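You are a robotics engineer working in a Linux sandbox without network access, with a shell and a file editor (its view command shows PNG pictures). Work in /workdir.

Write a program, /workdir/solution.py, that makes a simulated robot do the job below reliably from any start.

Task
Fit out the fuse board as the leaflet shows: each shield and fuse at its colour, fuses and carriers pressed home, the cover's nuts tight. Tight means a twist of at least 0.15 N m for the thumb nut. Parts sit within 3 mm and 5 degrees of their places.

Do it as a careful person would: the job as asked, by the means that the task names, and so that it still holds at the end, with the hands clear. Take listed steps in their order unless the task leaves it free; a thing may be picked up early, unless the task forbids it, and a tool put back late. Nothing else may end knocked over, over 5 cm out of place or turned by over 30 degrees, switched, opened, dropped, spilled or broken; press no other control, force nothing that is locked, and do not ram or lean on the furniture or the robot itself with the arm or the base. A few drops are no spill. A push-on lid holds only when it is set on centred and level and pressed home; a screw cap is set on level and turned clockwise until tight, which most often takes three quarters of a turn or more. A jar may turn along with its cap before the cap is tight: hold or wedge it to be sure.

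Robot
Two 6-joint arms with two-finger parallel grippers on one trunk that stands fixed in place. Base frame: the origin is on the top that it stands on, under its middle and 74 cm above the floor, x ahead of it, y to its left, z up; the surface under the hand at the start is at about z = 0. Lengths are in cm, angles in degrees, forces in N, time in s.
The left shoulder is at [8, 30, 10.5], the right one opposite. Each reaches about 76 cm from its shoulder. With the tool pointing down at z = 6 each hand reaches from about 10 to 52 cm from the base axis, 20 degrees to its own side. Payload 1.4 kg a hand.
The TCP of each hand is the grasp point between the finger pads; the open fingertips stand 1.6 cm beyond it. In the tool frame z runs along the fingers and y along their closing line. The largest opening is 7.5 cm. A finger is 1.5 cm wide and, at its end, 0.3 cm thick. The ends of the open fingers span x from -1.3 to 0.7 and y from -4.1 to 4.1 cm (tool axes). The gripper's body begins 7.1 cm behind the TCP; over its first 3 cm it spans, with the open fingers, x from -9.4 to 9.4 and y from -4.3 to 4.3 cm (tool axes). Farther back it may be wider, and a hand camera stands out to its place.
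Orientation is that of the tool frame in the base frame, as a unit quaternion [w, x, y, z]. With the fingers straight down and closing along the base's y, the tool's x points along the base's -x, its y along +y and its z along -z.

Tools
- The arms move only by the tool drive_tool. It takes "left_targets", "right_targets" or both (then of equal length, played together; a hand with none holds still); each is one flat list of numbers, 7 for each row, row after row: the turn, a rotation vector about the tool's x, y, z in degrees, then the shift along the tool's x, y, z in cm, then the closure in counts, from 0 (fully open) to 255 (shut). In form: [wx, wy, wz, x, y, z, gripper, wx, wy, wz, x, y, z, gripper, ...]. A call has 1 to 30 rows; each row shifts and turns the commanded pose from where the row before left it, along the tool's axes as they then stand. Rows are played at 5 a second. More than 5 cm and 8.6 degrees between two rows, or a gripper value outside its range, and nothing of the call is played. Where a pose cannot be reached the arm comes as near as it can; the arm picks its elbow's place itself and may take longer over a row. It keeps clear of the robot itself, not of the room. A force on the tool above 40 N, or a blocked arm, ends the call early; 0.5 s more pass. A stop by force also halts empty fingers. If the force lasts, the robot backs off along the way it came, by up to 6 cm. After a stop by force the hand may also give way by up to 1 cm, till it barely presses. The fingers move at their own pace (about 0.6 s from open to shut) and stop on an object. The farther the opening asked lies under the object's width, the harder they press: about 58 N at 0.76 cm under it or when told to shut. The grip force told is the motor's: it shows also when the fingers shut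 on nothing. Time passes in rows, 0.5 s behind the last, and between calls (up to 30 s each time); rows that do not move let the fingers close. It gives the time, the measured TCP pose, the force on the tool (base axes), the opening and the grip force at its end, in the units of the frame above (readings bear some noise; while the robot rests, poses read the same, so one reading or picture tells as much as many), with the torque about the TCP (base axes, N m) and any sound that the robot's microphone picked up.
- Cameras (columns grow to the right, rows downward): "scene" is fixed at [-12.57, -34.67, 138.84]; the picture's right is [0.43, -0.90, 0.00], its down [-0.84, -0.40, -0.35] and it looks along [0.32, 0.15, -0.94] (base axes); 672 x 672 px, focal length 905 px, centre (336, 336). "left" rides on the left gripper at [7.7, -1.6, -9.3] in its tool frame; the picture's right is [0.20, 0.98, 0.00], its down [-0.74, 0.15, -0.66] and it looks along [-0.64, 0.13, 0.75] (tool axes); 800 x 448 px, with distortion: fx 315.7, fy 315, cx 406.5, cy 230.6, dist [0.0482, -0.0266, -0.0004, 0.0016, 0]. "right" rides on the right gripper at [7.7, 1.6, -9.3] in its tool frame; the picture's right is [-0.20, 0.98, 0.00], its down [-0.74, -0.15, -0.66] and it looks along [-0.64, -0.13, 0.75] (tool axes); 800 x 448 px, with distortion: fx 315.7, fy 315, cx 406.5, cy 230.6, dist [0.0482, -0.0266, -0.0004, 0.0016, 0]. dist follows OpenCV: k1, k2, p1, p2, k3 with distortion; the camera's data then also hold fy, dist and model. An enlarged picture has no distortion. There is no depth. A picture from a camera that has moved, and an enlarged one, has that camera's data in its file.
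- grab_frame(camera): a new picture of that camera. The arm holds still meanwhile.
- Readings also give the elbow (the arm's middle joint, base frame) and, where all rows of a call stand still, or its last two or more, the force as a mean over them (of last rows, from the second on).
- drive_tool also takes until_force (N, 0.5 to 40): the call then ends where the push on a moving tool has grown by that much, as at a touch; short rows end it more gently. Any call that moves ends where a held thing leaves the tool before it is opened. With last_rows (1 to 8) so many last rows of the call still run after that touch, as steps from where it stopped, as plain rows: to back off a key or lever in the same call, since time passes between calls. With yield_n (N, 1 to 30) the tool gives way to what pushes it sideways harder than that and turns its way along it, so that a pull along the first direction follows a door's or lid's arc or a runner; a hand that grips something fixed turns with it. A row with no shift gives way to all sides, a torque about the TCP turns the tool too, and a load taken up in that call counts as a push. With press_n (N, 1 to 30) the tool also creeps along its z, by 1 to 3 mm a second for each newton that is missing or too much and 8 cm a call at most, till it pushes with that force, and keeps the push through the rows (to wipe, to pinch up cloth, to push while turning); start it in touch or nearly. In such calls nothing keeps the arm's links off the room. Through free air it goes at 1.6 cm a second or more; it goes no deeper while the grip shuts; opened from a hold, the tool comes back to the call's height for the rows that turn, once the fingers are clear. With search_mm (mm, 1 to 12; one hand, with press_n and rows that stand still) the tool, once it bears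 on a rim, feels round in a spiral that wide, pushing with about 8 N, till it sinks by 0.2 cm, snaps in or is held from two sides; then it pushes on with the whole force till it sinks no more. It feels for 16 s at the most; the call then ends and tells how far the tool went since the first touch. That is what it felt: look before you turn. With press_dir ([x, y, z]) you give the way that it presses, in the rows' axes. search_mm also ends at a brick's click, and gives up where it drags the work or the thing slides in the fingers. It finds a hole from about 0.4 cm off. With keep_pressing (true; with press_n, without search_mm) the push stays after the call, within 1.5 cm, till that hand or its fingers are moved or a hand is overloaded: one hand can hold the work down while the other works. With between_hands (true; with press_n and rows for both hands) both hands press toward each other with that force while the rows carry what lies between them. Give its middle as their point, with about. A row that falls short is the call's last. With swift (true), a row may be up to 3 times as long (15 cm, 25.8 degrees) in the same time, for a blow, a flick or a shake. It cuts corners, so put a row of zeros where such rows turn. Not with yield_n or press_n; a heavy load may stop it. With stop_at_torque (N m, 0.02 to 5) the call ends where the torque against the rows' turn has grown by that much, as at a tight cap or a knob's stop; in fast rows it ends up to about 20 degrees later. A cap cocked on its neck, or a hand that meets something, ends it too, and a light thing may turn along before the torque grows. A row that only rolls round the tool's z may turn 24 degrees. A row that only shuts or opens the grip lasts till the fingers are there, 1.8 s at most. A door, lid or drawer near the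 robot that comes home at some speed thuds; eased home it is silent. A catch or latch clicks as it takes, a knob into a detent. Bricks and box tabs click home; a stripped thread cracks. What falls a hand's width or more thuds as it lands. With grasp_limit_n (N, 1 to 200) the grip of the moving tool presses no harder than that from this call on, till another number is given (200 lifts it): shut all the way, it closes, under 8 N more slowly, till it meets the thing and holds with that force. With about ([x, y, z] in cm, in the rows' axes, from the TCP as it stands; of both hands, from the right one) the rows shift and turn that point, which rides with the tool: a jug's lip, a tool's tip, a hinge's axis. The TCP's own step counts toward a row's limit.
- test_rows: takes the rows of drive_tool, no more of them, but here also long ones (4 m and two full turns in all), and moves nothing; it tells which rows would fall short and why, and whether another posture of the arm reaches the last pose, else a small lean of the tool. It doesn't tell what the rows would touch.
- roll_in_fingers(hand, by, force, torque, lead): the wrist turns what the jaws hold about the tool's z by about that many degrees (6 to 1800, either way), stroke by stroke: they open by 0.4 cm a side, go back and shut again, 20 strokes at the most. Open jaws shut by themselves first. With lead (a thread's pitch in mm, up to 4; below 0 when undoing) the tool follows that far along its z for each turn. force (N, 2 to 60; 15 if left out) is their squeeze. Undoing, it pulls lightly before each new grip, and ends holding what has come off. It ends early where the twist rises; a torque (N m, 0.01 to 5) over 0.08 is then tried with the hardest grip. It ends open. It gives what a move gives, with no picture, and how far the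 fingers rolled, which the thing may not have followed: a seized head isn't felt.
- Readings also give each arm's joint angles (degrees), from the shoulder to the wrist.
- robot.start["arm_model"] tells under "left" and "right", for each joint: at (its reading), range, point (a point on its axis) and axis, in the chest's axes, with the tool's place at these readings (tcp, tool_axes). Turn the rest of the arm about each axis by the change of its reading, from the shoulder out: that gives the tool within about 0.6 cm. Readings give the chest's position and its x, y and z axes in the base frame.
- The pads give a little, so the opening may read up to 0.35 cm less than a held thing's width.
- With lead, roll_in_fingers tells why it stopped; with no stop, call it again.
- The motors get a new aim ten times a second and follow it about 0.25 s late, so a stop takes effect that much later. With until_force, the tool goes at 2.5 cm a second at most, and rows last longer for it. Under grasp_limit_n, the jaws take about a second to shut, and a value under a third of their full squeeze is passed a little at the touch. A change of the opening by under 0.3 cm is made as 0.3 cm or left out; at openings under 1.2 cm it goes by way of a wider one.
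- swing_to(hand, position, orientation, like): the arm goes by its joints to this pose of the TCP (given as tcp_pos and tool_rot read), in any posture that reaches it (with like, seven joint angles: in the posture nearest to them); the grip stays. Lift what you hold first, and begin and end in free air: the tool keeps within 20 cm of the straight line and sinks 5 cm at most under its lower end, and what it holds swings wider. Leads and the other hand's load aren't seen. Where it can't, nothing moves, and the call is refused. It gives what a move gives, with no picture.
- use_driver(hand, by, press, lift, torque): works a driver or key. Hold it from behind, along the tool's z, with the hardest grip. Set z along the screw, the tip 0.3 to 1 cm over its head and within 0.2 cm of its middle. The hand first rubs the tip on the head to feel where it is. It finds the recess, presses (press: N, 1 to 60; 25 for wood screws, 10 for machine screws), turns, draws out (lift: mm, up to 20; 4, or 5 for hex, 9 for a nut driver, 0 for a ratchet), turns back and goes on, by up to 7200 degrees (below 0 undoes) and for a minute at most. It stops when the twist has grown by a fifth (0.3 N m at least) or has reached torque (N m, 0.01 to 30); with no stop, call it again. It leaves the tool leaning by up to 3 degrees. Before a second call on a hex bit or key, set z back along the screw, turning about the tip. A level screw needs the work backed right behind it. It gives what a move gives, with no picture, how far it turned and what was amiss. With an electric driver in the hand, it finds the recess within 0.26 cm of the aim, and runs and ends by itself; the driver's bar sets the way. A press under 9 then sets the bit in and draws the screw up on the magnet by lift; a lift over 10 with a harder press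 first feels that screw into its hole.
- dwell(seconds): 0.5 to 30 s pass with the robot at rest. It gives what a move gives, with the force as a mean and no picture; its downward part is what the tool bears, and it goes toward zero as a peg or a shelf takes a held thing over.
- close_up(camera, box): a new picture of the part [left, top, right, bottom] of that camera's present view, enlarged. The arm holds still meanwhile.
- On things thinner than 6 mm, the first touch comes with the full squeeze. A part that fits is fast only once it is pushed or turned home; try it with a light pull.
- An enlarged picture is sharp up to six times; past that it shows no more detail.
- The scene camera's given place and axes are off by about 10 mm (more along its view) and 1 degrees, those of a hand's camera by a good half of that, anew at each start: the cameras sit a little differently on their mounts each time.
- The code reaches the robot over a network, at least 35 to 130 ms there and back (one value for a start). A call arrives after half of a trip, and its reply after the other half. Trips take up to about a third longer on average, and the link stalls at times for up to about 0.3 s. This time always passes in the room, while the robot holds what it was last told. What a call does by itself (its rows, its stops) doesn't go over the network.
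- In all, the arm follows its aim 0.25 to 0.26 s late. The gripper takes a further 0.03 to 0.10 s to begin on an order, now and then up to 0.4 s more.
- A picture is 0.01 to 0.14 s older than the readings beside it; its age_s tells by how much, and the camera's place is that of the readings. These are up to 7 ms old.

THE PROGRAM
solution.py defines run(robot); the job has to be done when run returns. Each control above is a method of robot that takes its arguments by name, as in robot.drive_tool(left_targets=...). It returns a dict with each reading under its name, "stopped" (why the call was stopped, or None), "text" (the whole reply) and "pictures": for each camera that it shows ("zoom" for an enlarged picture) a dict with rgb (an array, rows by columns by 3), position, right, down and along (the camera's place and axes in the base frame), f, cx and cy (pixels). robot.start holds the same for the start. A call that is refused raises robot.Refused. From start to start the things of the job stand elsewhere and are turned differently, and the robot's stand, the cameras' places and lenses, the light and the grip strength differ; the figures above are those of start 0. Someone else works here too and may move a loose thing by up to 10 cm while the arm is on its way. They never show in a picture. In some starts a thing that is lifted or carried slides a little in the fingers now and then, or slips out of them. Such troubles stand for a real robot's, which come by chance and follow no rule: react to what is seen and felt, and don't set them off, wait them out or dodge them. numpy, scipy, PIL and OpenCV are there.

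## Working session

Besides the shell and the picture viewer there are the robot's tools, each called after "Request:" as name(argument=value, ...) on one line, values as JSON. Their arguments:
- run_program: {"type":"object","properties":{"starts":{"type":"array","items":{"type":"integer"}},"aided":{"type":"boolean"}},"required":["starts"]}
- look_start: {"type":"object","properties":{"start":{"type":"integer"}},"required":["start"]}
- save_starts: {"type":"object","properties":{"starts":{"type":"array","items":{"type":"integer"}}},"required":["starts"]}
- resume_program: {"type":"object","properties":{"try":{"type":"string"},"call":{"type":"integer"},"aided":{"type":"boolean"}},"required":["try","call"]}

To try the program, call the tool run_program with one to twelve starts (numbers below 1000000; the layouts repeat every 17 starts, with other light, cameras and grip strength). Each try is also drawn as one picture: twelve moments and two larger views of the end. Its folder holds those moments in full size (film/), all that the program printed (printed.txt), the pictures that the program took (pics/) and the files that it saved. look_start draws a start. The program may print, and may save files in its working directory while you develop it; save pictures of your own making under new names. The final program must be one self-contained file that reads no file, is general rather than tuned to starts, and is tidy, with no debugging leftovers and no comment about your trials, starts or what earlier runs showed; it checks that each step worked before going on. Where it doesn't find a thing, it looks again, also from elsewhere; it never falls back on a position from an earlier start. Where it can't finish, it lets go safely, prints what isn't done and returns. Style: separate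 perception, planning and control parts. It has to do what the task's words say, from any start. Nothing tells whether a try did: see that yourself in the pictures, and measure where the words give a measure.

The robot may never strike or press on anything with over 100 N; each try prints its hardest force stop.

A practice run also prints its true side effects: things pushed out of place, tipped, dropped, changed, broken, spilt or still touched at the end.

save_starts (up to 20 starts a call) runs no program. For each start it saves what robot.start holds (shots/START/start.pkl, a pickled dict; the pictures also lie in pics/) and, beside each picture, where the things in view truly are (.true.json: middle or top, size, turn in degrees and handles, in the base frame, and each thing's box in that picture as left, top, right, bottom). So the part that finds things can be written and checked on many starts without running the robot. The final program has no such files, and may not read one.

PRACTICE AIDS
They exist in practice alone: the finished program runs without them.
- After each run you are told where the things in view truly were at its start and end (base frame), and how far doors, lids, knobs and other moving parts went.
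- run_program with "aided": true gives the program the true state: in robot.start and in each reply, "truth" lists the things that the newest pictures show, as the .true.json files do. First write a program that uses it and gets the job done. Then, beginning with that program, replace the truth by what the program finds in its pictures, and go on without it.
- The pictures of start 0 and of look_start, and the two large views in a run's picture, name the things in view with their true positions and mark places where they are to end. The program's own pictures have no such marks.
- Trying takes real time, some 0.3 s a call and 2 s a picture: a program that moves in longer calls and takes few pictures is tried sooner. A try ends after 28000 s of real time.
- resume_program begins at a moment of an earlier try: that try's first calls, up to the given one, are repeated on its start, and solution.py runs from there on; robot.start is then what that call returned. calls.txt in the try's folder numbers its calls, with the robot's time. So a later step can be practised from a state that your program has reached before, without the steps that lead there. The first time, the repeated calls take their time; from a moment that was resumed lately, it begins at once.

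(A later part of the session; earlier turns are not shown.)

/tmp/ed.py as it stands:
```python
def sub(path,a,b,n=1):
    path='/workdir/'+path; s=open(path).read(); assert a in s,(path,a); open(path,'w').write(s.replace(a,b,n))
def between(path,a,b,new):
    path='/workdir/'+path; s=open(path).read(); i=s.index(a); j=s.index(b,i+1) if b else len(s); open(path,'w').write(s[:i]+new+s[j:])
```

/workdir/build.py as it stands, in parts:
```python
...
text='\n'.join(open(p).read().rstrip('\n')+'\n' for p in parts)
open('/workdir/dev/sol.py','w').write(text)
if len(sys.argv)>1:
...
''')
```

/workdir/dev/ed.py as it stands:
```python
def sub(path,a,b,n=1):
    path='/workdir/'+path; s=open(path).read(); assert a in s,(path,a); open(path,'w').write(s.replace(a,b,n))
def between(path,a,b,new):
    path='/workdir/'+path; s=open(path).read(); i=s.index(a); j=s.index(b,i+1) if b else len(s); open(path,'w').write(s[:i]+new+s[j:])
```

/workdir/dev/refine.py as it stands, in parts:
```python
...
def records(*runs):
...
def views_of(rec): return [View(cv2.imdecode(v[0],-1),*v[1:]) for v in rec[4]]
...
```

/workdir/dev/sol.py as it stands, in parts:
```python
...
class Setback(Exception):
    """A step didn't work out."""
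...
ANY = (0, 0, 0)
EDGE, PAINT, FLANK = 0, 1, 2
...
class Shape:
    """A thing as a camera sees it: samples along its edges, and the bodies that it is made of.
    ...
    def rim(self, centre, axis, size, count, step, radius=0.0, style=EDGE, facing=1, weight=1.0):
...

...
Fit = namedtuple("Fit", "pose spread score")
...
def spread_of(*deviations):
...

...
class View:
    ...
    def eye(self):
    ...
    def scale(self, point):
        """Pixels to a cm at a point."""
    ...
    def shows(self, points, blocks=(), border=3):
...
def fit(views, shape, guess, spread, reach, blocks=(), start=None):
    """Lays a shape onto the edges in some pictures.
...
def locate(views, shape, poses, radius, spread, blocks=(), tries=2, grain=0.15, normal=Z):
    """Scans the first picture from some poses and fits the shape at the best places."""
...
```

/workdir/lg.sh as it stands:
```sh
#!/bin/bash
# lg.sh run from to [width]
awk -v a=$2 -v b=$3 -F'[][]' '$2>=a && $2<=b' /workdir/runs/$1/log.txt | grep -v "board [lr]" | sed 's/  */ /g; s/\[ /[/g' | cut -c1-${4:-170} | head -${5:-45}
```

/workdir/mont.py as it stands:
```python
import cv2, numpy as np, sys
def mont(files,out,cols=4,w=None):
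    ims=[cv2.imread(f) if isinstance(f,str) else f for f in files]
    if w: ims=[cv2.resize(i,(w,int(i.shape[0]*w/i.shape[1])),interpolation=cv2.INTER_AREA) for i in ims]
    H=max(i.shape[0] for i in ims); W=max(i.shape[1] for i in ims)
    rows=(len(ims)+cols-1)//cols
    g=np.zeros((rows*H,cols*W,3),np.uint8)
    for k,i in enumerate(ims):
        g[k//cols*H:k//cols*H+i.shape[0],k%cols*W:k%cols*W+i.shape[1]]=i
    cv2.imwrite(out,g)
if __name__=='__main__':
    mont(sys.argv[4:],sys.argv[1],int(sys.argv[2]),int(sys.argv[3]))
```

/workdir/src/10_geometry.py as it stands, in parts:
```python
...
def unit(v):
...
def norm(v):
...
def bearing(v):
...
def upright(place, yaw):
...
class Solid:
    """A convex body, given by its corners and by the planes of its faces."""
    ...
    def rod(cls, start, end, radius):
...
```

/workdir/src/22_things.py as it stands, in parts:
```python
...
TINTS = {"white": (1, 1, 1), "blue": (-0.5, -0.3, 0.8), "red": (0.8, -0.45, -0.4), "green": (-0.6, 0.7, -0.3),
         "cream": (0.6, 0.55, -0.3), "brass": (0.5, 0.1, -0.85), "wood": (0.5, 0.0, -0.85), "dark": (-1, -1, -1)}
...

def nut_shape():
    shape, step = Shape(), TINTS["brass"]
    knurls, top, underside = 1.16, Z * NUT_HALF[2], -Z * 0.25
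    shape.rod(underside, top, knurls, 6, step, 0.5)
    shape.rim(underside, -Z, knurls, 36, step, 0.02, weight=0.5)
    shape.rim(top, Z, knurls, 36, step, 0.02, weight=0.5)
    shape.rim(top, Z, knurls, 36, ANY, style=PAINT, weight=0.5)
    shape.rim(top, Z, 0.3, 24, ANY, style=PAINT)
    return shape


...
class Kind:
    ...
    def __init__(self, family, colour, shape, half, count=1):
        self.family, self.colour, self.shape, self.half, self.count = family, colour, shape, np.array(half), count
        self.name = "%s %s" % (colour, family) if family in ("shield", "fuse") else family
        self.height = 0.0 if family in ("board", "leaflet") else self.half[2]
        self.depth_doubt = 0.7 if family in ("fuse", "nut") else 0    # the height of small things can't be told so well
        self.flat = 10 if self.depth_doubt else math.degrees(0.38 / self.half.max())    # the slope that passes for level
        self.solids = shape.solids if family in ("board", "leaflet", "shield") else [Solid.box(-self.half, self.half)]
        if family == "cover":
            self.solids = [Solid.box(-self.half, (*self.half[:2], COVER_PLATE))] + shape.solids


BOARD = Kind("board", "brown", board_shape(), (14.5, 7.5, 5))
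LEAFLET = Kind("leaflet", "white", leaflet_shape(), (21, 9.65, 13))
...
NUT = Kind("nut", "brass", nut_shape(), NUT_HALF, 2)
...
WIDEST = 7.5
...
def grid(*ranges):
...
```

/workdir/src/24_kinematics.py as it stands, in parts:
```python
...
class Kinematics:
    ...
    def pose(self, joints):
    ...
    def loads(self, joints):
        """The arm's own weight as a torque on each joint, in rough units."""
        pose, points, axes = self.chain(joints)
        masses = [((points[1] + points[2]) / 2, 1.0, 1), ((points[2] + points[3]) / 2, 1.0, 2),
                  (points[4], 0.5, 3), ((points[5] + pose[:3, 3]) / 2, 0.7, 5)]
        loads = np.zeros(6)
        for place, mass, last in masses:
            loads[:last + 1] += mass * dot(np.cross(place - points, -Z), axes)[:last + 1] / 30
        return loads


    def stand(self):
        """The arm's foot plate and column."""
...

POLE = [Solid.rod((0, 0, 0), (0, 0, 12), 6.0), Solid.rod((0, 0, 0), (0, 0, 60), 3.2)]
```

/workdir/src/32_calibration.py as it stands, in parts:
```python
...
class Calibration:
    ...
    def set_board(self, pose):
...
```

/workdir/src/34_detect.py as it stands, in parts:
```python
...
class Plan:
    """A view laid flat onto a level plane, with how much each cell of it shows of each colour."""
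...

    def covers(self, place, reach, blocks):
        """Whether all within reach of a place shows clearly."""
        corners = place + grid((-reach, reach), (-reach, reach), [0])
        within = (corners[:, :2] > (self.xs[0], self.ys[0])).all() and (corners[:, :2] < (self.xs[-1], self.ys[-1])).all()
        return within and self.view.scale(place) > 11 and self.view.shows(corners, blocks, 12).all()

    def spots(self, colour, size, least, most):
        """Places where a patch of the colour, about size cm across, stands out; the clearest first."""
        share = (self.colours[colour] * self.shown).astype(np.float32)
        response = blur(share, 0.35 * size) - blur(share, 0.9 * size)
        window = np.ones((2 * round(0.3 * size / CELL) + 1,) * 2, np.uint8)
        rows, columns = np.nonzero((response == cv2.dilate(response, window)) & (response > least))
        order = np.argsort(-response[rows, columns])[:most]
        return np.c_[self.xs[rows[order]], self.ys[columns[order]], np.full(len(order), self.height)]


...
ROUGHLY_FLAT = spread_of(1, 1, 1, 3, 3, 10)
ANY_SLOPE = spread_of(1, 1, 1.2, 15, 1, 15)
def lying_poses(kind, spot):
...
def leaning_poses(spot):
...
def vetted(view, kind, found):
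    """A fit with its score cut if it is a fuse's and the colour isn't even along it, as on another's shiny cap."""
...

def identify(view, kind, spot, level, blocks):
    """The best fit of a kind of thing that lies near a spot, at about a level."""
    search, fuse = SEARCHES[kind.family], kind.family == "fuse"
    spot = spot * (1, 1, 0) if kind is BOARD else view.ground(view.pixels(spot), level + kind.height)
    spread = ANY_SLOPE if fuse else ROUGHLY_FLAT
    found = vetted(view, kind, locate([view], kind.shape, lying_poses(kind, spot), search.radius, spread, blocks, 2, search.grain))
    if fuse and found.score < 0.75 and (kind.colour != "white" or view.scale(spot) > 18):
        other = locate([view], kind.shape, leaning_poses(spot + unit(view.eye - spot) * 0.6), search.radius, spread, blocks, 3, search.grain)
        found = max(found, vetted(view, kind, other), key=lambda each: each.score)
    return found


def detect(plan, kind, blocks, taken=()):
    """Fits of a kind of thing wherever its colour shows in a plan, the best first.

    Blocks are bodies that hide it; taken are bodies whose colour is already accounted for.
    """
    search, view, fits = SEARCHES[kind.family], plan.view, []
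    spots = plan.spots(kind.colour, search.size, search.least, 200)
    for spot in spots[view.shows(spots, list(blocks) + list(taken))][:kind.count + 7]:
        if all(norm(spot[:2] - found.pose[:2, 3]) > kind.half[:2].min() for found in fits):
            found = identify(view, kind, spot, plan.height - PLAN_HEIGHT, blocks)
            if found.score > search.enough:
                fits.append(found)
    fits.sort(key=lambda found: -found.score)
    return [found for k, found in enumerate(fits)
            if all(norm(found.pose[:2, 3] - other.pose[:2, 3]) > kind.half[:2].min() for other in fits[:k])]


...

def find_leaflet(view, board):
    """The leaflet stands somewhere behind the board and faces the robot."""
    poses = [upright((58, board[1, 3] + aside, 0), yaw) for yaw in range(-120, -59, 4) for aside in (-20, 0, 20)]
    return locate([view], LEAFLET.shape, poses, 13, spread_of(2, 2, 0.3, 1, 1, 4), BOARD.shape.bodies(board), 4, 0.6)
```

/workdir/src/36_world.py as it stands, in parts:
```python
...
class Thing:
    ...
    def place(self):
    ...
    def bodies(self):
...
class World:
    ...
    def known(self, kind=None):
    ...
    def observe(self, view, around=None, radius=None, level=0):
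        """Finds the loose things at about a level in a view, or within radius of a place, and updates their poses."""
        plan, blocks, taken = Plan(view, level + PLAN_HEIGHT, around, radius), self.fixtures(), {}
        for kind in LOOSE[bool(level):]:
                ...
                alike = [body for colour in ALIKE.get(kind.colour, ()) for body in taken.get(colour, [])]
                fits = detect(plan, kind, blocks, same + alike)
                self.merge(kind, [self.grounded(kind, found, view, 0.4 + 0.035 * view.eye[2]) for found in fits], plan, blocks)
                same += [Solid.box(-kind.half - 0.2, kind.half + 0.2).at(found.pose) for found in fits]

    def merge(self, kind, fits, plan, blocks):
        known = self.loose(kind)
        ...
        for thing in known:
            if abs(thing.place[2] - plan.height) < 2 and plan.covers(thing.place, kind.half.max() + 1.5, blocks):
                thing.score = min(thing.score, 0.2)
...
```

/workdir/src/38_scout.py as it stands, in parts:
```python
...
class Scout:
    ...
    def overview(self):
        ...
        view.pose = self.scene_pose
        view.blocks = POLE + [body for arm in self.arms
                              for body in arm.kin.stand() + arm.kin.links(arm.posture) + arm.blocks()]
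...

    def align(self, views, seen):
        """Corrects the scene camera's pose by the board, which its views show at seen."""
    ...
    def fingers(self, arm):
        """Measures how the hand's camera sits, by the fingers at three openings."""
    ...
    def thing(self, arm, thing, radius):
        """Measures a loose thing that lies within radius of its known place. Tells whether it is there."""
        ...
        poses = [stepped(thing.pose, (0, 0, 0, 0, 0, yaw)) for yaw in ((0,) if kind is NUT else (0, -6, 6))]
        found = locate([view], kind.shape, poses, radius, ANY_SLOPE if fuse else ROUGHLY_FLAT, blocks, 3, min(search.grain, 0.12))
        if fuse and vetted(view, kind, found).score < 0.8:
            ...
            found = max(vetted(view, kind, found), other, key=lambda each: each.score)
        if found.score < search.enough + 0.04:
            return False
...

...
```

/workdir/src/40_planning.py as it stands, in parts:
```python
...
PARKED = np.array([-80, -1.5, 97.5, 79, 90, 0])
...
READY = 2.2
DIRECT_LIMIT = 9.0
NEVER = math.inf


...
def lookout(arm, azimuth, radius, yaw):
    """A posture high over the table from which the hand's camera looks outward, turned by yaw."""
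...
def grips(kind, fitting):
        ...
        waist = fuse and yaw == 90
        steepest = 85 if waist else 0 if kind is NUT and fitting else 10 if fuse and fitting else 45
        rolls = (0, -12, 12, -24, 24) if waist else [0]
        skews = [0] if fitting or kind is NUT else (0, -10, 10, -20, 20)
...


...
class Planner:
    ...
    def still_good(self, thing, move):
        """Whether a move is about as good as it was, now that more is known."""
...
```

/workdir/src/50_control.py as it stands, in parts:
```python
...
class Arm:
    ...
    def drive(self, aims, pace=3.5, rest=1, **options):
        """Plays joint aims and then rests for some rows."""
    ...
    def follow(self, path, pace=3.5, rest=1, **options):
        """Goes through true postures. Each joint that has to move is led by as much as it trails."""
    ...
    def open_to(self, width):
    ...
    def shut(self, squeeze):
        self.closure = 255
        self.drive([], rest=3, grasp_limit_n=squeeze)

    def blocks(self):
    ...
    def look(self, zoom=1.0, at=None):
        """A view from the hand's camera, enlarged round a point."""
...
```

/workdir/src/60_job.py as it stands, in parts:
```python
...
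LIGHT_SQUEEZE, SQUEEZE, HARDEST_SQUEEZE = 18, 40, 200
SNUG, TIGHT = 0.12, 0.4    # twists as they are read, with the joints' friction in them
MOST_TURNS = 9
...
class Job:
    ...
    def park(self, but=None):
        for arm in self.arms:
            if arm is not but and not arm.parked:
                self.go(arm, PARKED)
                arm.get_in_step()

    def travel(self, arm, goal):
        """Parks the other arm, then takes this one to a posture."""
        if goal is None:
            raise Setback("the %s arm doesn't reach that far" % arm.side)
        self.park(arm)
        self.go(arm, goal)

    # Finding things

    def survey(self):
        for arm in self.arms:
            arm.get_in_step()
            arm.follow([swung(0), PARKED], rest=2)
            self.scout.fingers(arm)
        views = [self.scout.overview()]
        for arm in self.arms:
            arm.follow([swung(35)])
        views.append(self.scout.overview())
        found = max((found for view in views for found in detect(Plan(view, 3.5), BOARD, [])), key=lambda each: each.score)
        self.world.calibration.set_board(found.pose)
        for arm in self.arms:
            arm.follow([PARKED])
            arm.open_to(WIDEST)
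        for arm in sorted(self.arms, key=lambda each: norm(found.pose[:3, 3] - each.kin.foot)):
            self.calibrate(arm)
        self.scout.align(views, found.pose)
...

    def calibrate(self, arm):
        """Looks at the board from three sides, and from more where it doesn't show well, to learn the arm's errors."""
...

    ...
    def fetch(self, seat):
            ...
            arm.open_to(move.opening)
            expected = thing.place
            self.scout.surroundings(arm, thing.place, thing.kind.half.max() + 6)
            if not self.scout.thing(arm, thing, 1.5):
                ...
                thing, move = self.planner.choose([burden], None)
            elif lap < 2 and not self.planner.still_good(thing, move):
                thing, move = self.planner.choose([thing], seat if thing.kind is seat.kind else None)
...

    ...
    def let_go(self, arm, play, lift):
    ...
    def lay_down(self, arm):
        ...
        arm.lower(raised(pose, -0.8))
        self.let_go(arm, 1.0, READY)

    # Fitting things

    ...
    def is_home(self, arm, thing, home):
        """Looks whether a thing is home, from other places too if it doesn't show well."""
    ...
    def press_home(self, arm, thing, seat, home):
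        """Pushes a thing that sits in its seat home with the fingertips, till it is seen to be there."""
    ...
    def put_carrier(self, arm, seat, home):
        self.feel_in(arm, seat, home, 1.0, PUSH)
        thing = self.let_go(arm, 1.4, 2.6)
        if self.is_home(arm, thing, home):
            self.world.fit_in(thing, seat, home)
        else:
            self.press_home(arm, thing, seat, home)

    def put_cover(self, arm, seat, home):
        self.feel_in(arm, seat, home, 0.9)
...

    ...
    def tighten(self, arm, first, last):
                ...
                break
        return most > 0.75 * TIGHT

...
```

```bash
cd /workdir && ./lg.sh 044_start71 378 400 150 30; python3 mont.py v/b.png 3 530 $(ls runs/044_start71/dbg/03[89][0-9]_* | head -6) $(ls runs/042_start51/dbg/070[0-8]_* | tail -3); cat src/20_shape.py | sed -n 1,84p
```

```text
[378] seated r 0.89 [32.28 -24.83 6.46] slope 6.3 yaw -86.0 
[378] >> seated white fuse [-0. 0.01 0.01 6.41 -0. 3.93] [([32.5, -24.9, 6.5], 90.0, 1, [6.1, 6.8])]
[378] checkpoint whitefuse
[378] == blue fuse t 0
[378] choose blue fuse [38.58 -13.59 0.52] right cost 0.0 open 4.2 skew 0 lean 0 direct
[385] observe 0.1s 
[386] thing r 0.93 [38.49 -13.55 0.09] slope 1.1 yaw 130.9 
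[388] !! Trying again: the blue fuse has gone
[390] observe 0.1s blue fuse [47.4, -13.2, 0.5] 0.87
[391] observe 0.1s 
[392] observe 0.1s 
[393] observe 0.9s 
[393] choose blue fuse [47.43 -13.22 0.52] right cost 1.6 open 4.2 skew 0 lean 10 direct
[397] observe 0.0s 
[398] thing r 0.95 [47.46 -13.12 0.01] slope 1.9 yaw -156.7 
[400] thing r 0.94 [47.48 -13.08 0.03] slope 0.0 yaw -157.5 

# ======================================================================================
# Models: the shapes of the things and of the hand, and the arm's kinematics
# ======================================================================================

ANY = (0, 0, 0)
EDGE, PAINT, FLANK = 0, 1, 2
Outline = namedtuple("Outline", "index points outward")


class Shape:
    """A thing as a camera sees it: samples along its edges, and the bodies that it is made of.

    A sample knows the normals of the two faces that meet in it, how round the edge is there, and
    which way the colour changes from the outside to the inside (ANY where that isn't known).
    """

    def __init__(self):
        self.solids = []
        self.table = np.zeros((0, 18))

    def add(self, points, along, face, side, radius, style, step, weight=1.0):
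        parts = [(along, 3), (face, 3), (side, 3), (unit(step), 3), (radius, 1), (style, 1), (weight, 1)]
        columns = [np.broadcast_to(np.asarray(value, float), (len(points), width)) for value, width in parts]
        self.table = np.vstack([self.table, np.hstack([points] + columns)])
        self.points, self.along, self.face, self.side, self.step = np.split(self.table[:, :15], 5, axis=1)
        self.radius, self.style, self.weight = self.table[:, 15:].T

    def edge(self, start, end, face, side, count, step, radius=0.0, style=EDGE, weight=1.0):
        along = unit(np.subtract(end, start))
        points = np.linspace(start + along * 0.1, end - along * 0.1, count)
        self.add(points, along, face, side, radius, style, step, weight)

    def patch(self, low, high, z, counts, step, facing=1):
        """A level rectangle that is painted on a face or, facing inward (-1), cut out of it."""
        for y, side in ((low[1], -Y), (high[1], Y)):
            self.edge((low[0], y, z), (high[0], y, z), Z, side * facing, counts[0], step, style=PAINT)
        for x, side in ((low[0], -X), (high[0], X)):
            self.edge((x, low[1], z), (x, high[1], z), Z, side * facing, counts[1], step, style=PAINT)

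    def box(self, low, high, counts, step, radius=0.0, foot=True, solid=True, weight=1.0):
        low, high = np.array(low, float), np.array(high, float)
        if solid:
            self.solids.append(Solid.box(low + 0.25 * radius, high - 0.25 * radius))
        half, axes = (high - low) / 2 - radius, np.eye(3)
        for k, first, second in itertools.product(range(3), (-1, 1), (-1, 1)):
            face, side = axes[(k + 1) % 3] * first, axes[(k + 2) % 3] * second
            if counts[k] and (foot or (face + side)[2] >= 0):
                middle, reach = (low + high) / 2 + (face + side) * half, axes[k] * half
                self.edge(middle - reach, middle + reach, face, side, counts[k], step, radius, EDGE, weight)

    def rim(self, centre, axis, size, count, step, radius=0.0, style=EDGE, facing=1, weight=1.0):
        spokes = circle(axis, count)
        points = centre + spokes * (size - radius * facing) - axis * radius
        self.add(points, np.cross(axis, spokes), axis, spokes * facing, radius, style, step, weight)

    def band(self, centre, axis, size, count, step):
        """A line round a rod where its colour changes."""
        spokes = circle(axis, count)
        self.add(centre + spokes * size, np.cross(axis, spokes), spokes, axis, 0, PAINT, step)

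    def rod(self, start, end, size, count, step, weight=1.0):
        self.edge(start, end, ANY, ANY, count, step, size, FLANK, weight)
        self.edge(end, start, ANY, ANY, count, step, size, FLANK, weight)
        self.solids.append(Solid.rod(start, end, size))

    def outline(self, eye):
        """The samples that show as a contour from an eye, given in the shape's own frame."""
        sight = unit(eye - self.points)
        on_face, on_side = dot(sight, self.face), dot(sight, self.side)
        outward = unit(np.cross(self.along, sight))
        lean = np.where(self.style == PAINT, dot(outward, self.side), dot(outward, self.face + self.side))
        outward *= np.where((self.style != FLANK) & (lean < 0), -1, 1)[:, None]
        back = sight - self.along * dot(sight, self.along)[:, None]
        share = np.clip(self.radius / norm(eye) / np.maximum(np.linalg.norm(back, axis=1), 0.05), 0, 0.9)[:, None]
        points = self.points + self.radius[:, None] * (outward * np.sqrt(1 - share ** 2) + unit(back) * share)
        contour = (np.maximum(on_face, on_side) > 0.05) & (np.minimum(on_face, on_side) <= 0)
        index = np.flatnonzero(np.select([self.style == EDGE, self.style == PAINT], [contour, on_face > 0.1], True))
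        index = index[~hidden(self.solids, eye, points[index] + outward[index] * 0.03, -0.02)]
        return Outline(index, points[index], outward[index])

    def bodies(self, pose):
        return [solid.at(pose) for solid in self.solids]
```

View /workdir/v/b.png

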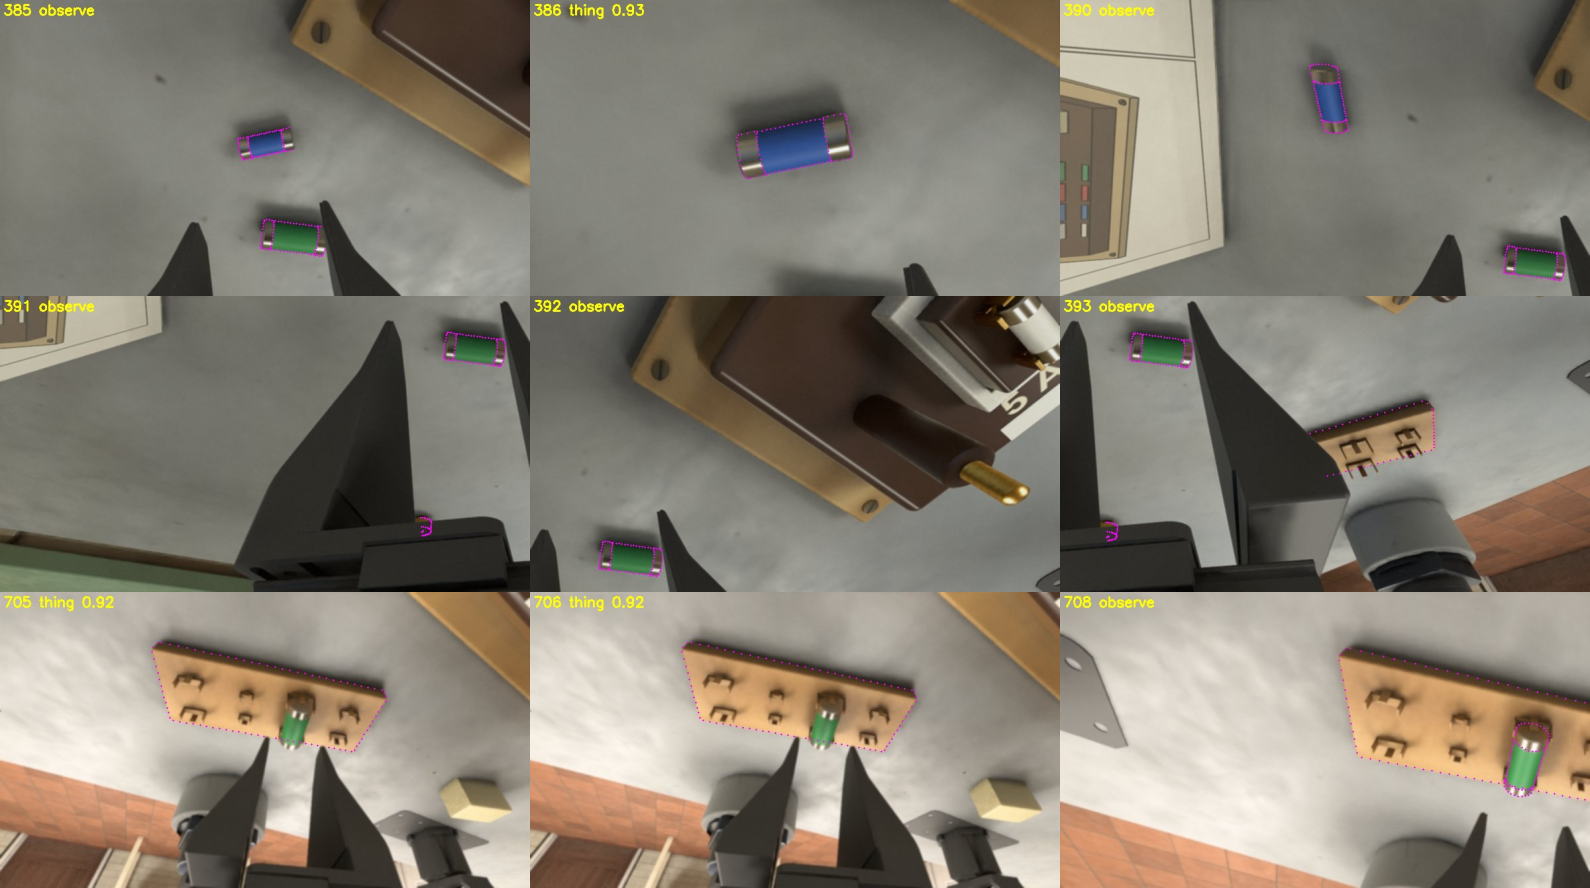

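```bash
cd /workdir && python3 - <<'E'
import sys; sys.path.insert(0,'/workdir/dev')
from ed import *
# mast
sub('src/24_kinematics.py','''POLE = [Solid.rod((0, 0, 0), (0, 0, 12), 6.0), Solid.rod((0, 0, 0), (0, 0, 60), 3.2)]''',
'''# The robot's mast as it shows, leaning back, and the room over its foot that the hands keep out of.
MAST = [Solid.rod((0, 0, 0), (0, 0, 12), 6.0), Solid.rod((0, 0, 8), (-16, 0, 60), 3.0)]
POLE = [MAST[0], Solid.rod((0, 0, 0), (0, 0, 60), 3.2)]''')
sub('src/24_kinematics.py','''        return loads


    def stand''','''        return loads

    def stand''')
sub('src/38_scout.py','view.blocks = POLE + [','view.blocks = MAST + [')
# nut in glare
sub('src/22_things.py','''def nut_shape():
    shape, step = Shape(), TINTS["brass"]''','''def nut_shape(glaring=False):
    shape, step = Shape(), TINTS["brass"]''')
sub('src/22_things.py','''    shape.rim(top, Z, knurls, 36, step, 0.02, weight=0.5)
    shape.rim(top, Z, knurls, 36, ANY, style=PAINT, weight=0.5)''','''    shape.rim(top, Z, knurls, 36, TINTS["white"] if glaring else step, 0.02, weight=0.5)
    shape.rim(top, Z, knurls, 36, TINTS["white"] if glaring else ANY, style=PAINT, weight=0.5)''')
sub('src/22_things.py','''        self.name = "%s %s"''','''        self.looks = [shape] + ([nut_shape(glaring=True)] if family == "nut" else [])
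        self.name = "%s %s"''')
sub('src/34_detect.py','''def identify(view, kind, spot, level, blocks):''','''def best_of(fits):
    return max(fits, key=lambda found: found.score, default=Fit(np.eye(4), None, 0.0))


def spot_kind(view, kind, poses, radius, blocks, tries, grain):
    """The best fit of a kind of thing within radius of some poses, whichever way the light makes it look."""
    spread = ANY_SLOPE if kind.family == "fuse" else ROUGHLY_FLAT
    return vetted(view, kind, best_of(locate([view], shape, poses, radius, spread, blocks, tries, grain) for shape in kind.looks))


def identify(view, kind, spot, level, blocks):''')
between('src/34_detect.py','''    spread = ANY_SLOPE if fuse else ROUGHLY_FLAT
    found = vetted(view, kind, locate''','''def detect(plan''','''    found = spot_kind(view, kind, lying_poses(kind, spot), search.radius, blocks, 2, search.grain)
    if fuse and found.score < 0.75 and (kind.colour != "white" or view.scale(spot) > 18):
        poses = leaning_poses(spot + unit(view.eye - spot) * 0.6)
        found = best_of([found, spot_kind(view, kind, poses, search.radius, blocks, 3, search.grain)])
    return found


''')
sub('src/34_detect.py','''def detect(plan, kind, blocks, taken=()):
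    """Fits of a kind of thing wherever its colour shows in a plan, the best first.
''','''def detect(plan, kind, blocks, taken=(), expected=()):
    """Fits of a kind of thing wherever its colour shows in a plan or it is expected, the best first.
''')
sub('src/34_detect.py','''    for spot in spots[view.shows(spots, list(blocks) + list(taken))][:kind.count + 7]:''','''    for spot in [*spots[view.shows(spots, list(blocks) + list(taken))][:kind.count + 7], *expected]:''')
sub('src/36_world.py','''                fits = detect(plan, kind, blocks, same + alike)
''','''                expected = [thing.place for thing in self.known(kind) if plan.should_show(thing, blocks)]
                fits = detect(plan, kind, blocks, same + alike, expected)
''')
sub('src/36_world.py','''            if abs(thing.place[2] - plan.height) < 2 and plan.covers(thing.place, kind.half.max() + 1.5, blocks):''','''            if plan.should_show(thing, blocks):''')
between('src/34_detect.py','''    def covers(self''','''    def spots(self''','''    def should_show(self, thing, blocks):
        """Whether a thing's place and all round it show clearly."""
        corners = thing.place + grid((-1, 1), (-1, 1), [0]) * (thing.kind.half.max() + 1.5)
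        within = (corners[:, :2] > (self.xs[0], self.ys[0])).all() and (corners[:, :2] < (self.xs[-1], self.ys[-1])).all()
        sharp = abs(thing.place[2] - self.height) < 2 and self.view.scale(thing.place) > 11
        return within and sharp and self.view.shows(corners, blocks, 12).all()

''')
between('src/38_scout.py','''        found = locate([view], kind.shape, poses, radius, ANY_SLOPE''','''        if found.score < search.enough + 0.04''','''        found = spot_kind(view, kind, poses, radius, blocks, 3, min(search.grain, 0.12))
        if found.score < 0.8:
            spread = ANY_SLOPE if fuse else ROUGHLY_FLAT
            others = [vetted(view, kind, fit([view], kind.shape, thing.pose, spread, reach, blocks)) for reach in (0.15, 0.4)]
            others += [identify(view, kind, found.pose[:3, 3], thing.place[2] - kind.height, blocks)] if fuse else []
            found = best_of([found] + others)
''')
# board search
between('src/60_job.py','''        found = max((found for view in views for found in detect(Plan(view, 3.5)''','''    def calibrate(self''','''        for arm in self.arms:
            arm.follow([PARKED])
            arm.open_to(WIDEST)
        seen = sight_board(views)
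        found = seen if seen.score > 0.55 else best_of([seen, sight_board(self.look_about())])
        if not found.score:
            raise Setback("the board can't be found")
        self.world.calibration.set_board(found.pose)
        for arm in sorted(self.arms, key=lambda each: norm(found.pose[:3, 3] - each.kin.foot)):
            self.calibrate(arm)
        if found is seen:
            self.scout.align(views, seen.pose)
        leaflet = sight_leaflet(views, self.world.board)
        if leaflet.score < 0.5:
            leaflet = best_of([leaflet, sight_leaflet(self.look_about(), self.world.board)])
        self.world.leaflet = leaflet.pose
        for view in views:
            self.world.observe(view)

    def look_about(self):
        """Wide views of the table ahead from both hands."""
        views = []
        for arm in self.arms:
            for azimuth in (-40, 0, 40):
                arm.follow([lookout(arm, azimuth, 22, 0)], rest=2)
                views.append(arm.look())
            arm.follow([PARKED])
        return views

''')
between('src/34_detect.py','''def find_leaflet(view, board):''','''    poses = [upright((58''','''def sight_board(views):
    return best_of(found for view in views for found in detect(Plan(view, 3.5), BOARD, []))


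def sight_leaflet(views, board):
    """The leaflet stands somewhere behind the board and faces the robot."""
''')
sub('src/34_detect.py','''    return locate([view], LEAFLET.shape, poses, 13, spread_of(2, 2, 0.3, 1, 1, 4), BOARD.shape.bodies(board), 4, 0.6)''',
'''    spread, blocks = spread_of(2, 2, 0.3, 1, 1, 4), BOARD.shape.bodies(board)
    return best_of(locate([view], LEAFLET.shape, poses, 13, spread, blocks, 4, 0.6) for view in views)''')
# laid things lie on the table
sub('src/60_job.py','''        self.let_go(arm, 1.0, READY)
''','''        self.let_go(arm, 1.0, READY)
        thing.pose = upright((*thing.place[:2], thing.kind.height), bearing(thing.pose[:3, 0]))
''')
sub('src/60_job.py','''            expected = thing.place
''','''            expected, on_table = thing.place, thing.on_table
''')
sub('src/60_job.py','''            elif lap < 2 and not self.planner.still_good(thing, move):''','''            elif lap < 2 and (thing.on_table != on_table or not self.planner.still_good(thing, move)):''')
# ease before shutting
sub('src/50_control.py','''        self.closure = 255
        self.drive([], rest=3, grasp_limit_n=squeeze)
''','''        """Shuts the fingers. The joints' springs are eased, or the first touch would set the arm sliding."""
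        self.closure, eased = 255, self.joints + (self.lag[1] - self.lag[-1]) / 2
        self.drive([eased], rest=2, grasp_limit_n=squeeze)
        self.aim, self.push = eased, np.zeros(6)
''')
# carriers
sub('src/40_planning.py','''        steepest = 85 if waist else 0 if kind is NUT and fitting else 10 if fuse and fitting else 45
''','''        steepest = FITTING_LEAN[kind.family] if fitting else 85 if waist else 45
''')
sub('src/40_planning.py','''NEVER = math.inf
''','''FITTING_LEAN = {"shield": 45, "fuse": 10, "carrier": 25, "cover": 45, "nut": 0}
NEVER = math.inf
''')
between('src/60_job.py','''        thing = self.let_go(arm, 1.4, 2.6)
        if self.is_home(arm, thing, home):''','''    def put_cover''','''        thing = self.let_go(arm, 1.4, 2.6)
        self.is_home(arm, thing, home)
        self.press_home(arm, thing, seat, home)

''')
sub('src/60_job.py','SNUG, TIGHT = 0.12, 0.4 ','SNUG, TIGHT = 0.12, 0.35 ')
sub('src/60_job.py','most > 0.75 * TIGHT','most > 0.8 * TIGHT')
E
python3 build.py e_full; python3 lint.py; cat src/32_calibration.py; grep -n "def stepped" -A8 src/10_geometry.py
```

```text
def camera_doubt(camera, pose, size):
    """The covariance of where a thing seems to be, seen by a camera whose mount is off by about size."""
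    between = inverse(pose) @ camera
    rotation, place = between[:3, :3], between[:3, 3]
    effect = np.block([[rotation, np.radians(np.cross(place, rotation.T).T)], [np.zeros((3, 3)), rotation]])
    return effect @ spread_of(0.7, 0.7, 1.6, 0.8, 0.8, 0.8) @ effect.T * size ** 2


def find_mount(shots, nominal):
    """A hand camera's true pose in the tool frame, from (view, opening) pairs that show the fingers."""
    first, opening = shots[0]
    for view, _ in shots:
        view.pose, view.blocks = np.eye(4), []
    tool = inverse(nominal)
    spread = camera_doubt(np.eye(4), tool, 0.6)
    starts = [shifted(tool, Z * depth) for depth in np.arange(-2.4, 2.5, 0.4)]
    start = locate([first], finger_shape(opening), starts, 1.6, spread, tries=3, grain=0.1).pose
    scores = []
    for view, opening in shots:
        tool, spread, score = fit([view], finger_shape(opening), tool, spread, 0.12, start=start)
        start = tool
        scores.append(score)
    return inverse(tool), min(scores)


class Calibration:
    """How far the arms' true joint angles lie from their readings, and where the board stands.

    Each joint has an offset, gives way under the arm's weight and trails by its play when it moves.
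    A Kalman filter learns these from things that are seen to lie flat and from the board.
    """

    SLOTS = {"left": slice(0, 18), "right": slice(18, 36)}

    def __init__(self):
        mean = [0, 0, 0, 0, 0, 0] + [0, 0.3, 0.5, 1.8, 0, 0] + [0.15, 0.05, 0.05, 0.05, 0.05, 0.05]
        deviation = [1, 1, 1.2, 2.5, 2, 2] + [0, 0.5, 0.7, 1.5, 1.2, 0] + [0.05] * 6
        self.state = np.array(mean * 2 + [0, 0, 0], float)
        self.spread = spread_of(*deviation * 2, 4, 4, 6)
        self.board_known = False

    @property
    def board(self):
        return upright((*self.state[36:38], 0), self.state[38])

    def set_board(self, pose):
        self.state[36:] = *pose[:2, 3], bearing(pose[:3, 0])
        self.board_known = True

    @staticmethod
    def terms(kin, joints, heading):
        return np.hstack([np.eye(6), np.diag(kin.loads(joints)), -np.diag(heading)])

    def bend(self, side, kin, joints, heading):
        return self.terms(kin, joints, heading) @ self.state[self.SLOTS[side]]

    def learn(self, side, kin, joints, heading, seen, height=None):
        """Takes in a fit of the board or, with a height, of a thing that lies flat at that height."""
        place, rotation = seen.pose[:3, 3], seen.pose[:3, :3]
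        rates = np.zeros((6, len(self.state)))
        jacobian = kin.jacobian(joints + self.bend(side, kin, joints, heading), place)[1]
        rates[:, self.SLOTS[side]] = jacobian @ self.terms(kin, joints, heading)
        if height is None:
            rates[[0, 1, 5], [36, 37, 38]] = -1
            error, rows = np.r_[place - self.board[:3, 3], turn_of(rotation @ self.board[:3, :3].T)], slice(6)
        else:
            up = rotation[:, 2] * np.sign(rotation[2, 2])
            error, rows = np.r_[0, 0, place[2] - height, np.degrees(np.cross(Z, up))], slice(2, 5)
        axes = np.kron(np.eye(2), rotation)
        noise = 4 * axes @ seen.spread @ axes.T + spread_of(0.06, 0.06, 0.08, 0.2, 0.2, 0.2)
        rates, error, noise = rates[rows], error[rows], noise[rows, rows]
        drift = np.zeros(len(self.state))
        drift[self.SLOTS[side]][:6] = 0.03 ** 2
        spread = self.spread + np.diag(drift)
        surprise = np.linalg.inv(rates @ spread @ rates.T + noise)
        if error @ surprise @ error > 60:
            return False
        gain = spread @ rates.T @ surprise
        self.state = self.state - gain @ error
        self.spread = spread - gain @ rates @ spread
        return True

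74:def stepped(pose, step):
75-    """The pose after a shift and a turn (six numbers) along its own axes."""
76-    return pose @ frame(step[:3], turn(step[3:]))
77-
78-
79-def step_between(first, second):
80-    change = inverse(first) @ second
81-    return np.r_[change[:3, 3], turn_of(change[:3, :3])]
82-
```

```bash
cd /workdir && python3 - <<'E'
import sys; sys.path.insert(0,'/workdir/dev')
from ed import *
sub('src/60_job.py','''        thing = self.let_go(arm, 1.4, 2.6)
        self.is_home(arm, thing, home)
        self.press_home(arm, thing, seat, home)
''','''        self.press_home(arm, self.let_go(arm, 1.4, 2.6), seat, home)
''')
E
python3 build.py e_full; cat > dev/t_nut.py <<'E'
from refine import *
for rec in records('044_start71'):
    if rec[0]=='thing' and 915<rec[1]<947:
        v=views_of(rec)[0]; p=upright((*rec[5].pose[:2,3],0.7),0)
        print(rec[1],'%.2f'%rec[5].score,'%.2f'%spot_kind(v,NUT,[p],1.5,[],3,.12).score)
E
cd dev; python3 t_nut.py
```

```text
921 0.24 0.94
926 0.18 0.95
931 0.17 0.95
936 0.18 0.95
941 0.18 0.94
946 0.94 0.94
```

Request:
run_program(starts=[83,74,69,76], aided=true)

```text
start 83: the program ran to its end; ended at 2319 s after 1919 calls; force stops 0; side effects: none; picture: runs/046_start83/film.png
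truly, at the start (base frame, cm): white fuse shield middle [44.7, 56.2, 0.5], turned -86.0 degrees; blue fuse shield middle [48.4, 41.3, 0.5], turned -132.0 degrees; red fuse shield middle [49.8, 74.4, 0.5], turned -4.0 degrees; green fuse shield middle [36.2, 59.1, 0.5], turned -58.0 degrees; fuse cover middle [47.4, 1.8, 2.6], turned 128.0 degrees; white cartridge fuse middle [34.6, 57.0, 1.3], turned -137.0 degrees; blue cartridge fuse middle [37.9, 47.4, 0.5], turned 126.0 degrees; red cartridge fuse middle [20.7, 64.8, 0.6], turned -124.0 degrees; green cartridge fuse middle [25.3, 53.1, 0.8], turned -166.0 degrees; fuse carrier middle [14.0, 25.0, 1.6], turned 38.0 degrees; fuse carrier middle [17.1, 7.2, 1.6], turned -135.0 degrees; fuse carrier middle [32.8, 4.9, 1.6], turned -126.0 degrees; fuse carrier middle [10.1, 3.3, 1.6], turned 28.0 degrees; thumb nut middle [37.8, 67.4, 0.7], turned -38.0 degrees; thumb nut middle [12.6, 59.8, 0.7], turned -70.0 degrees; fuse rest middle [21.0, 53.9, 1.2], turned -71.0 degrees
truly, at the end (base frame, cm): white fuse shield middle [32.5, 35.1, 4.7], turned -89.0 degrees; blue fuse shield middle [32.4, 31.7, 4.7], turned 90.0 degrees; red fuse shield middle [32.6, 28.2, 4.7], turned 90.0 degrees; green fuse shield middle [32.6, 24.9, 4.7], turned 90.0 degrees; fuse cover middle [32.5, 30.1, 8.3], turned 90.0 degrees; white cartridge fuse middle [32.5, 35.1, 6.5], turned 90.0 degrees; blue cartridge fuse middle [32.4, 31.7, 6.7], turned -90.0 degrees; red cartridge fuse middle [32.5, 28.3, 6.8], turned 90.0 degrees; green cartridge fuse middle [32.5, 24.9, 7.0], turned 90.0 degrees; fuse carrier middle [32.5, 24.9, 6.8], turned -90.0 degrees; fuse carrier middle [32.5, 31.7, 6.8], turned 90.0 degrees; fuse carrier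 middle [32.5, 35.1, 6.8], turned 90.0 degrees; fuse carrier middle [32.5, 28.3, 6.8], turned 90.0 degrees; thumb nut middle [32.5, 38.3, 9.8], turned -94.0 degrees; thumb nut middle [32.5, 21.7, 9.8], turned 147.0 degrees; fuse rest middle [20.9, 53.9, 1.2], turned -72.0 degrees
6 setbacks; [1919] !! The fuse board is fitted out.

start 74: the program ran to its end; ended at 638 s after 597 calls; force stops 0; side effects: none; picture: runs/046_start74/film.png
truly, at the start (base frame, cm): white fuse shield middle [50.1, 15.2, 0.5], turned -68.0 degrees; blue fuse shield middle [44.6, 1.8, 0.5], turned -57.0 degrees; red fuse shield middle [48.4, 21.8, 0.5], turned -75.0 degrees; green fuse shield middle [37.2, 11.3, 0.5], turned -101.0 degrees; fuse cover middle [36.7, -43.3, 2.6], turned 91.0 degrees; white cartridge fuse middle [14.0, -1.4, 0.3], turned -25.0 degrees; blue cartridge fuse middle [21.0, -4.9, 0.5], turned -61.0 degrees; red cartridge fuse middle [31.1, 14.2, 0.6], turned 95.0 degrees; green cartridge fuse middle [30.2, 9.7, 1.4], turned -96.0 degrees; fuse carrier middle [19.4, -11.3, 1.6], turned 149.0 degrees; fuse carrier middle [20.9, -35.2, 1.6], turned 37.0 degrees; fuse carrier middle [12.7, -48.5, 1.6], turned 27.0 degrees; thumb nut middle [29.7, 27.1, 0.7], turned 83.0 degrees; thumb nut middle [17.2, 30.2, 0.7], turned -15.0 degrees; fuse rest middle [26.0, 15.0, 1.2], turned -90.0 degrees; fuse board leaflet middle [59.5, -16.8, 13.3], turned -90.0 degrees
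truly, at the end (base frame, cm): white fuse shield middle [32.5, -4.9, 4.7], turned -90.0 degrees; blue fuse shield middle [32.5, -8.3, 4.7], turned -90.0 degrees; red fuse shield middle [32.5, -11.6, 4.7], turned -90.0 degrees; green fuse shield middle [32.4, -15.1, 4.7], turned -90.0 degrees; fuse cover middle [36.7, -43.3, 2.6], turned 91.0 degrees; white cartridge fuse middle [32.5, -4.9, 6.5], turned 90.0 degrees; blue cartridge fuse middle [32.5, -8.3, 6.7], turned -90.0 degrees; red cartridge fuse middle [32.5, -11.7, 6.8], turned 90.0 degrees; green cartridge fuse middle [30.2, 9.7, 1.4], turned -96.0 degrees; fuse carrier middle [19.4, -11.3, 1.6], turned 149.0 degrees; fuse carrier middle [20.9, -35.2, 1.6], turned 37.0 degrees; fuse carrier middle [27.4, -43.0, 1.6], turned -35.0 degrees; fuse carrier middle [12.7, -48.5, 1.6], turned 27.0 degrees; thumb nut middle [29.7, 27.1, 0.7], turned 83.0 degrees; thumb nut middle [17.2, 30.2, 0.7], turned -15.0 degrees; fuse rest middle [26.0, 15.0, 1.2], turned -90.0 degrees
7 setbacks; [597] !! Not done: green fuse, white carrier, blue carrier, red carrier, green carrier, cover, left nut, right nut

start 69: the program ran to its end; ended at 2118 s after 2035 calls; force stops 0; side effects: none; picture: runs/046_start69/film.png
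truly, at the start (base frame, cm): white fuse shield middle [42.6, 10.2, 0.5], turned -86.0 degrees; blue fuse shield middle [34.9, -2.0, 0.5], turned 43.0 degrees; red fuse shield middle [50.5, 12.5, 0.5], turned -61.0 degrees; green fuse shield middle [33.3, 6.9, 0.5], turned -78.0 degrees; fuse cover middle [46.2, -58.4, 2.6], turned 81.0 degrees; white cartridge fuse middle [41.5, 3.0, 0.3], turned -107.0 degrees; blue cartridge fuse middle [13.8, -1.8, 0.5], turned 152.0 degrees; red cartridge fuse middle [34.3, 15.0, 0.6], turned -24.0 degrees; green cartridge fuse middle [17.9, 7.2, 0.8], turned 84.0 degrees; fuse carrier middle [19.4, -34.0, 1.6], turned -138.0 degrees; fuse carrier middle [22.1, -51.1, 1.6], turned 168.0 degrees; fuse carrier middle [29.5, -49.5, 1.6], turned -128.0 degrees; fuse carrier middle [14.8, -59.7, 1.6], turned -39.0 degrees; thumb nut middle [42.1, 26.5, 0.7], turned 63.0 degrees; thumb nut middle [10.6, 14.1, 0.7], turned 119.0 degrees; fuse board leaflet middle [62.6, -23.6, 13.3], turned -80.0 degrees
truly, at the end (base frame, cm): white fuse shield middle [32.5, -14.8, 4.7], turned -90.0 degrees; blue fuse shield middle [32.4, -18.3, 4.7], turned 90.0 degrees; red fuse shield middle [32.5, -21.7, 4.7], turned 90.0 degrees; green fuse shield middle [32.4, -25.0, 4.7], turned -90.0 degrees; fuse cover middle [46.3, -58.4, 2.6], turned 81.0 degrees; white cartridge fuse middle [32.5, -14.9, 6.5], turned -90.0 degrees; green cartridge fuse middle [32.5, -25.1, 7.0], turned -90.0 degrees; fuse carrier middle [32.5, -18.3, 6.8], turned 90.0 degrees; fuse carrier middle [32.5, -21.7, 6.8], turned 90.0 degrees; fuse carrier middle [24.6, -50.9, 1.4], turned -160.0 degrees; fuse carrier middle [32.5, -14.9, 6.8], turned 90.0 degrees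; thumb nut middle [42.1, 26.5, 0.7], turned 63.0 degrees; thumb nut middle [10.6, 14.1, 0.7], turned 119.0 degrees
8 setbacks; [2035] !! Not done: green carrier, cover, left nut, right nut

start 76: the program ran to its end; ended at 826 s after 719 calls; force stops 0; side effects: none; picture: runs/046_start76/film.png
truly, at the start (base frame, cm): white fuse shield middle [37.3, 28.9, 0.5], turned -93.0 degrees; blue fuse shield middle [34.8, 17.7, 0.5], turned -4.0 degrees; red fuse shield middle [48.9, 38.5, 0.5], turned 80.0 degrees; green fuse shield middle [44.0, 24.8, 0.5], turned -176.0 degrees; fuse cover middle [30.5, -33.4, 2.6], turned -88.0 degrees; white cartridge fuse middle [18.2, 32.3, 0.3], turned -171.0 degrees; blue cartridge fuse middle [16.4, 13.0, 1.1], turned -45.0 degrees; red cartridge fuse middle [24.0, 28.3, 1.2], turned -30.0 degrees; green cartridge fuse middle [32.3, 23.5, 0.8], turned -107.0 degrees; fuse carrier middle [18.9, -11.2, 1.6], turned -116.0 degrees; fuse carrier middle [21.2, -18.1, 1.6], turned 180.0 degrees; fuse carrier middle [22.1, -36.4, 1.6], turned -126.0 degrees; fuse carrier middle [14.5, -45.6, 1.6], turned -7.0 degrees; thumb nut middle [33.6, 51.0, 0.7], turned 85.0 degrees; fuse rest middle [21.8, 19.7, 1.2], turned -117.0 degrees; fuse board leaflet middle [57.4, -3.7, 13.3], turned -82.0 degrees
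truly, at the end (base frame, cm): white fuse shield middle [32.5, 5.1, 4.7], turned 90.0 degrees; blue fuse shield middle [32.5, 1.8, 4.7], turned -90.0 degrees; red fuse shield middle [32.4, -1.8, 4.7], turned -90.0 degrees; green fuse shield middle [32.5, -5.0, 4.7], turned 90.0 degrees; fuse cover middle [30.5, -33.4, 2.6], turned -88.0 degrees; white cartridge fuse middle [32.4, 5.1, 6.5], turned -90.0 degrees; blue cartridge fuse middle [32.5, 1.7, 6.7], turned -90.0 degrees; red cartridge fuse middle [19.6, 0.6, 0.6], turned 159.0 degrees; green cartridge fuse middle [32.3, 23.5, 0.8], turned -107.0 degrees; fuse carrier middle [18.9, -11.2, 1.6], turned -116.0 degrees; fuse carrier middle [21.2, -18.1, 1.6], turned 180.0 degrees; fuse carrier middle [22.1, -36.4, 1.6], turned -126.0 degrees; thumb nut middle [33.6, 51.0, 0.7], turned 85.0 degrees; thumb nut middle [14.0, 35.6, 0.7], turned 23.0 degrees; fuse rest middle [21.8, 19.7, 1.2], turned -117.0 degrees
6 setbacks; [719] !! Not done: red fuse, green fuse, white carrier, blue carrier, red carrier, green carrier, cover, left nut, right nut
```

```bash
cd /workdir; python3 sumlog.py 046_start83 046_start74 046_start69 046_start76 | cut -c1-420
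```

```text
## 046_start83

[56] white shield: Dl .. 
[126] blue shield: Dl . 
[173] red shield: Rl Rl <193 there is no place to lay the red shield> <195 there is no place to lay the red shield> . Dl .. 
[284] green shield: Dl Rl . Dl . 
[367] white fuse: Dl .. 
[448] blue fuse: Dl .. 
[533] red fuse: Rl <538 the red fuse isn't where it was> Dl .. 
[650] green fuse: Dl .. 
[733] white carrier: Dl . 
[796] blue carrier: Dl Dl Dl . 
[865] red carrier: Dl Dl Dl . 
[934] green carrier: Rl Rl ................... <1159 the carrier won't go on> ................... <1351 the carrier won't go on> . Dl ... 
[1461] cover: Dl . 
[1513] left nut: Dl <1519 the nut has gone> Dl .. 
[1709] right nut: Dl .. <1919 The fuse board is fitted out.> real 1749
## 046_start74

[56] white shield: Dl . 
[96] blue shield: Dl <103 the blue shield isn't where it was> Dl . 
[155] red shield: Dl . 
[200] green shield: Dl . 
[249] white fuse: Dr .. 
[324] blue fuse: Dr .. 
[401] red fuse: Rl .. Dr .. 
[515] green fuse: Rl <526 the left arm can't reach along a line> Rl Rl <540 the green fuse has gone> Rl <553 the left arm can't reach along a line> Rl Rl <567 the left arm can't reach along a line> Rl Rl <581 the left arm can't reach along a line> Rl Rl <595 the left arm can't reach along a line> <595 Stopped: the green fuse couldn't be fitted> <597 Not done: green fuse, white carrier, blue carrier, red carrier, gree
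## 046_start69

[56] white shield: Dl . 
[114] blue shield: Dr . 
[170] red shield: Rl . Dr . 
[267] green shield: Dr ................... <478 the green shield won't go on> ... 
[536] white fuse: Dr .. 
[613] blue fuse: Rl <624 the blue fuse has gone> Dr .. 
[710] red fuse: Rl .. Dr .. 
[825] green fuse: Dr .. 
[912] white carrier: Dr Dr . 
[989] blue carrier: Dr <1008 the right arm stopped: stopped in row 4 (right hand): the held thing l> Dr . 
[1074] red carrier: Dr . 
[1135] green carrier: Dr <1154 the carrier has gone> Dr ................... <1364 the carrier won't go on> ................... <1547 the carrier won't go on> . Dr Dr Dr ................... <1843 the carrier won't go on> ................... <2021 the carrier won't go on> <2021 Stopped: the green carrier couldn't be fitted> . <2035 Not done: green carrier, cover, left nut, right nut> real 1680
## 046_start76

[56] white shield: Dl . 
[104] blue shield: Dl . 
[153] red shield: Dl <162 the red shield has gone> Dl . 
[216] green shield: Dl ....... 
[324] white fuse: Rl .. Dl .. 
[446] blue fuse: Rr Rr . Dl .. 
[596] red fuse: Rl <609 the red fuse has gone> Rl <626 the red fuse has gone> Rl <643 the red fuse has gone> Rl <660 the red fuse has gone> Rl <677 the red fuse has gone> Rl . <715 Stopped: the red fuse couldn't be fitted> <719 Not done: red fuse, green fuse, white carrier, blue carrier, red carri> real 712
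```

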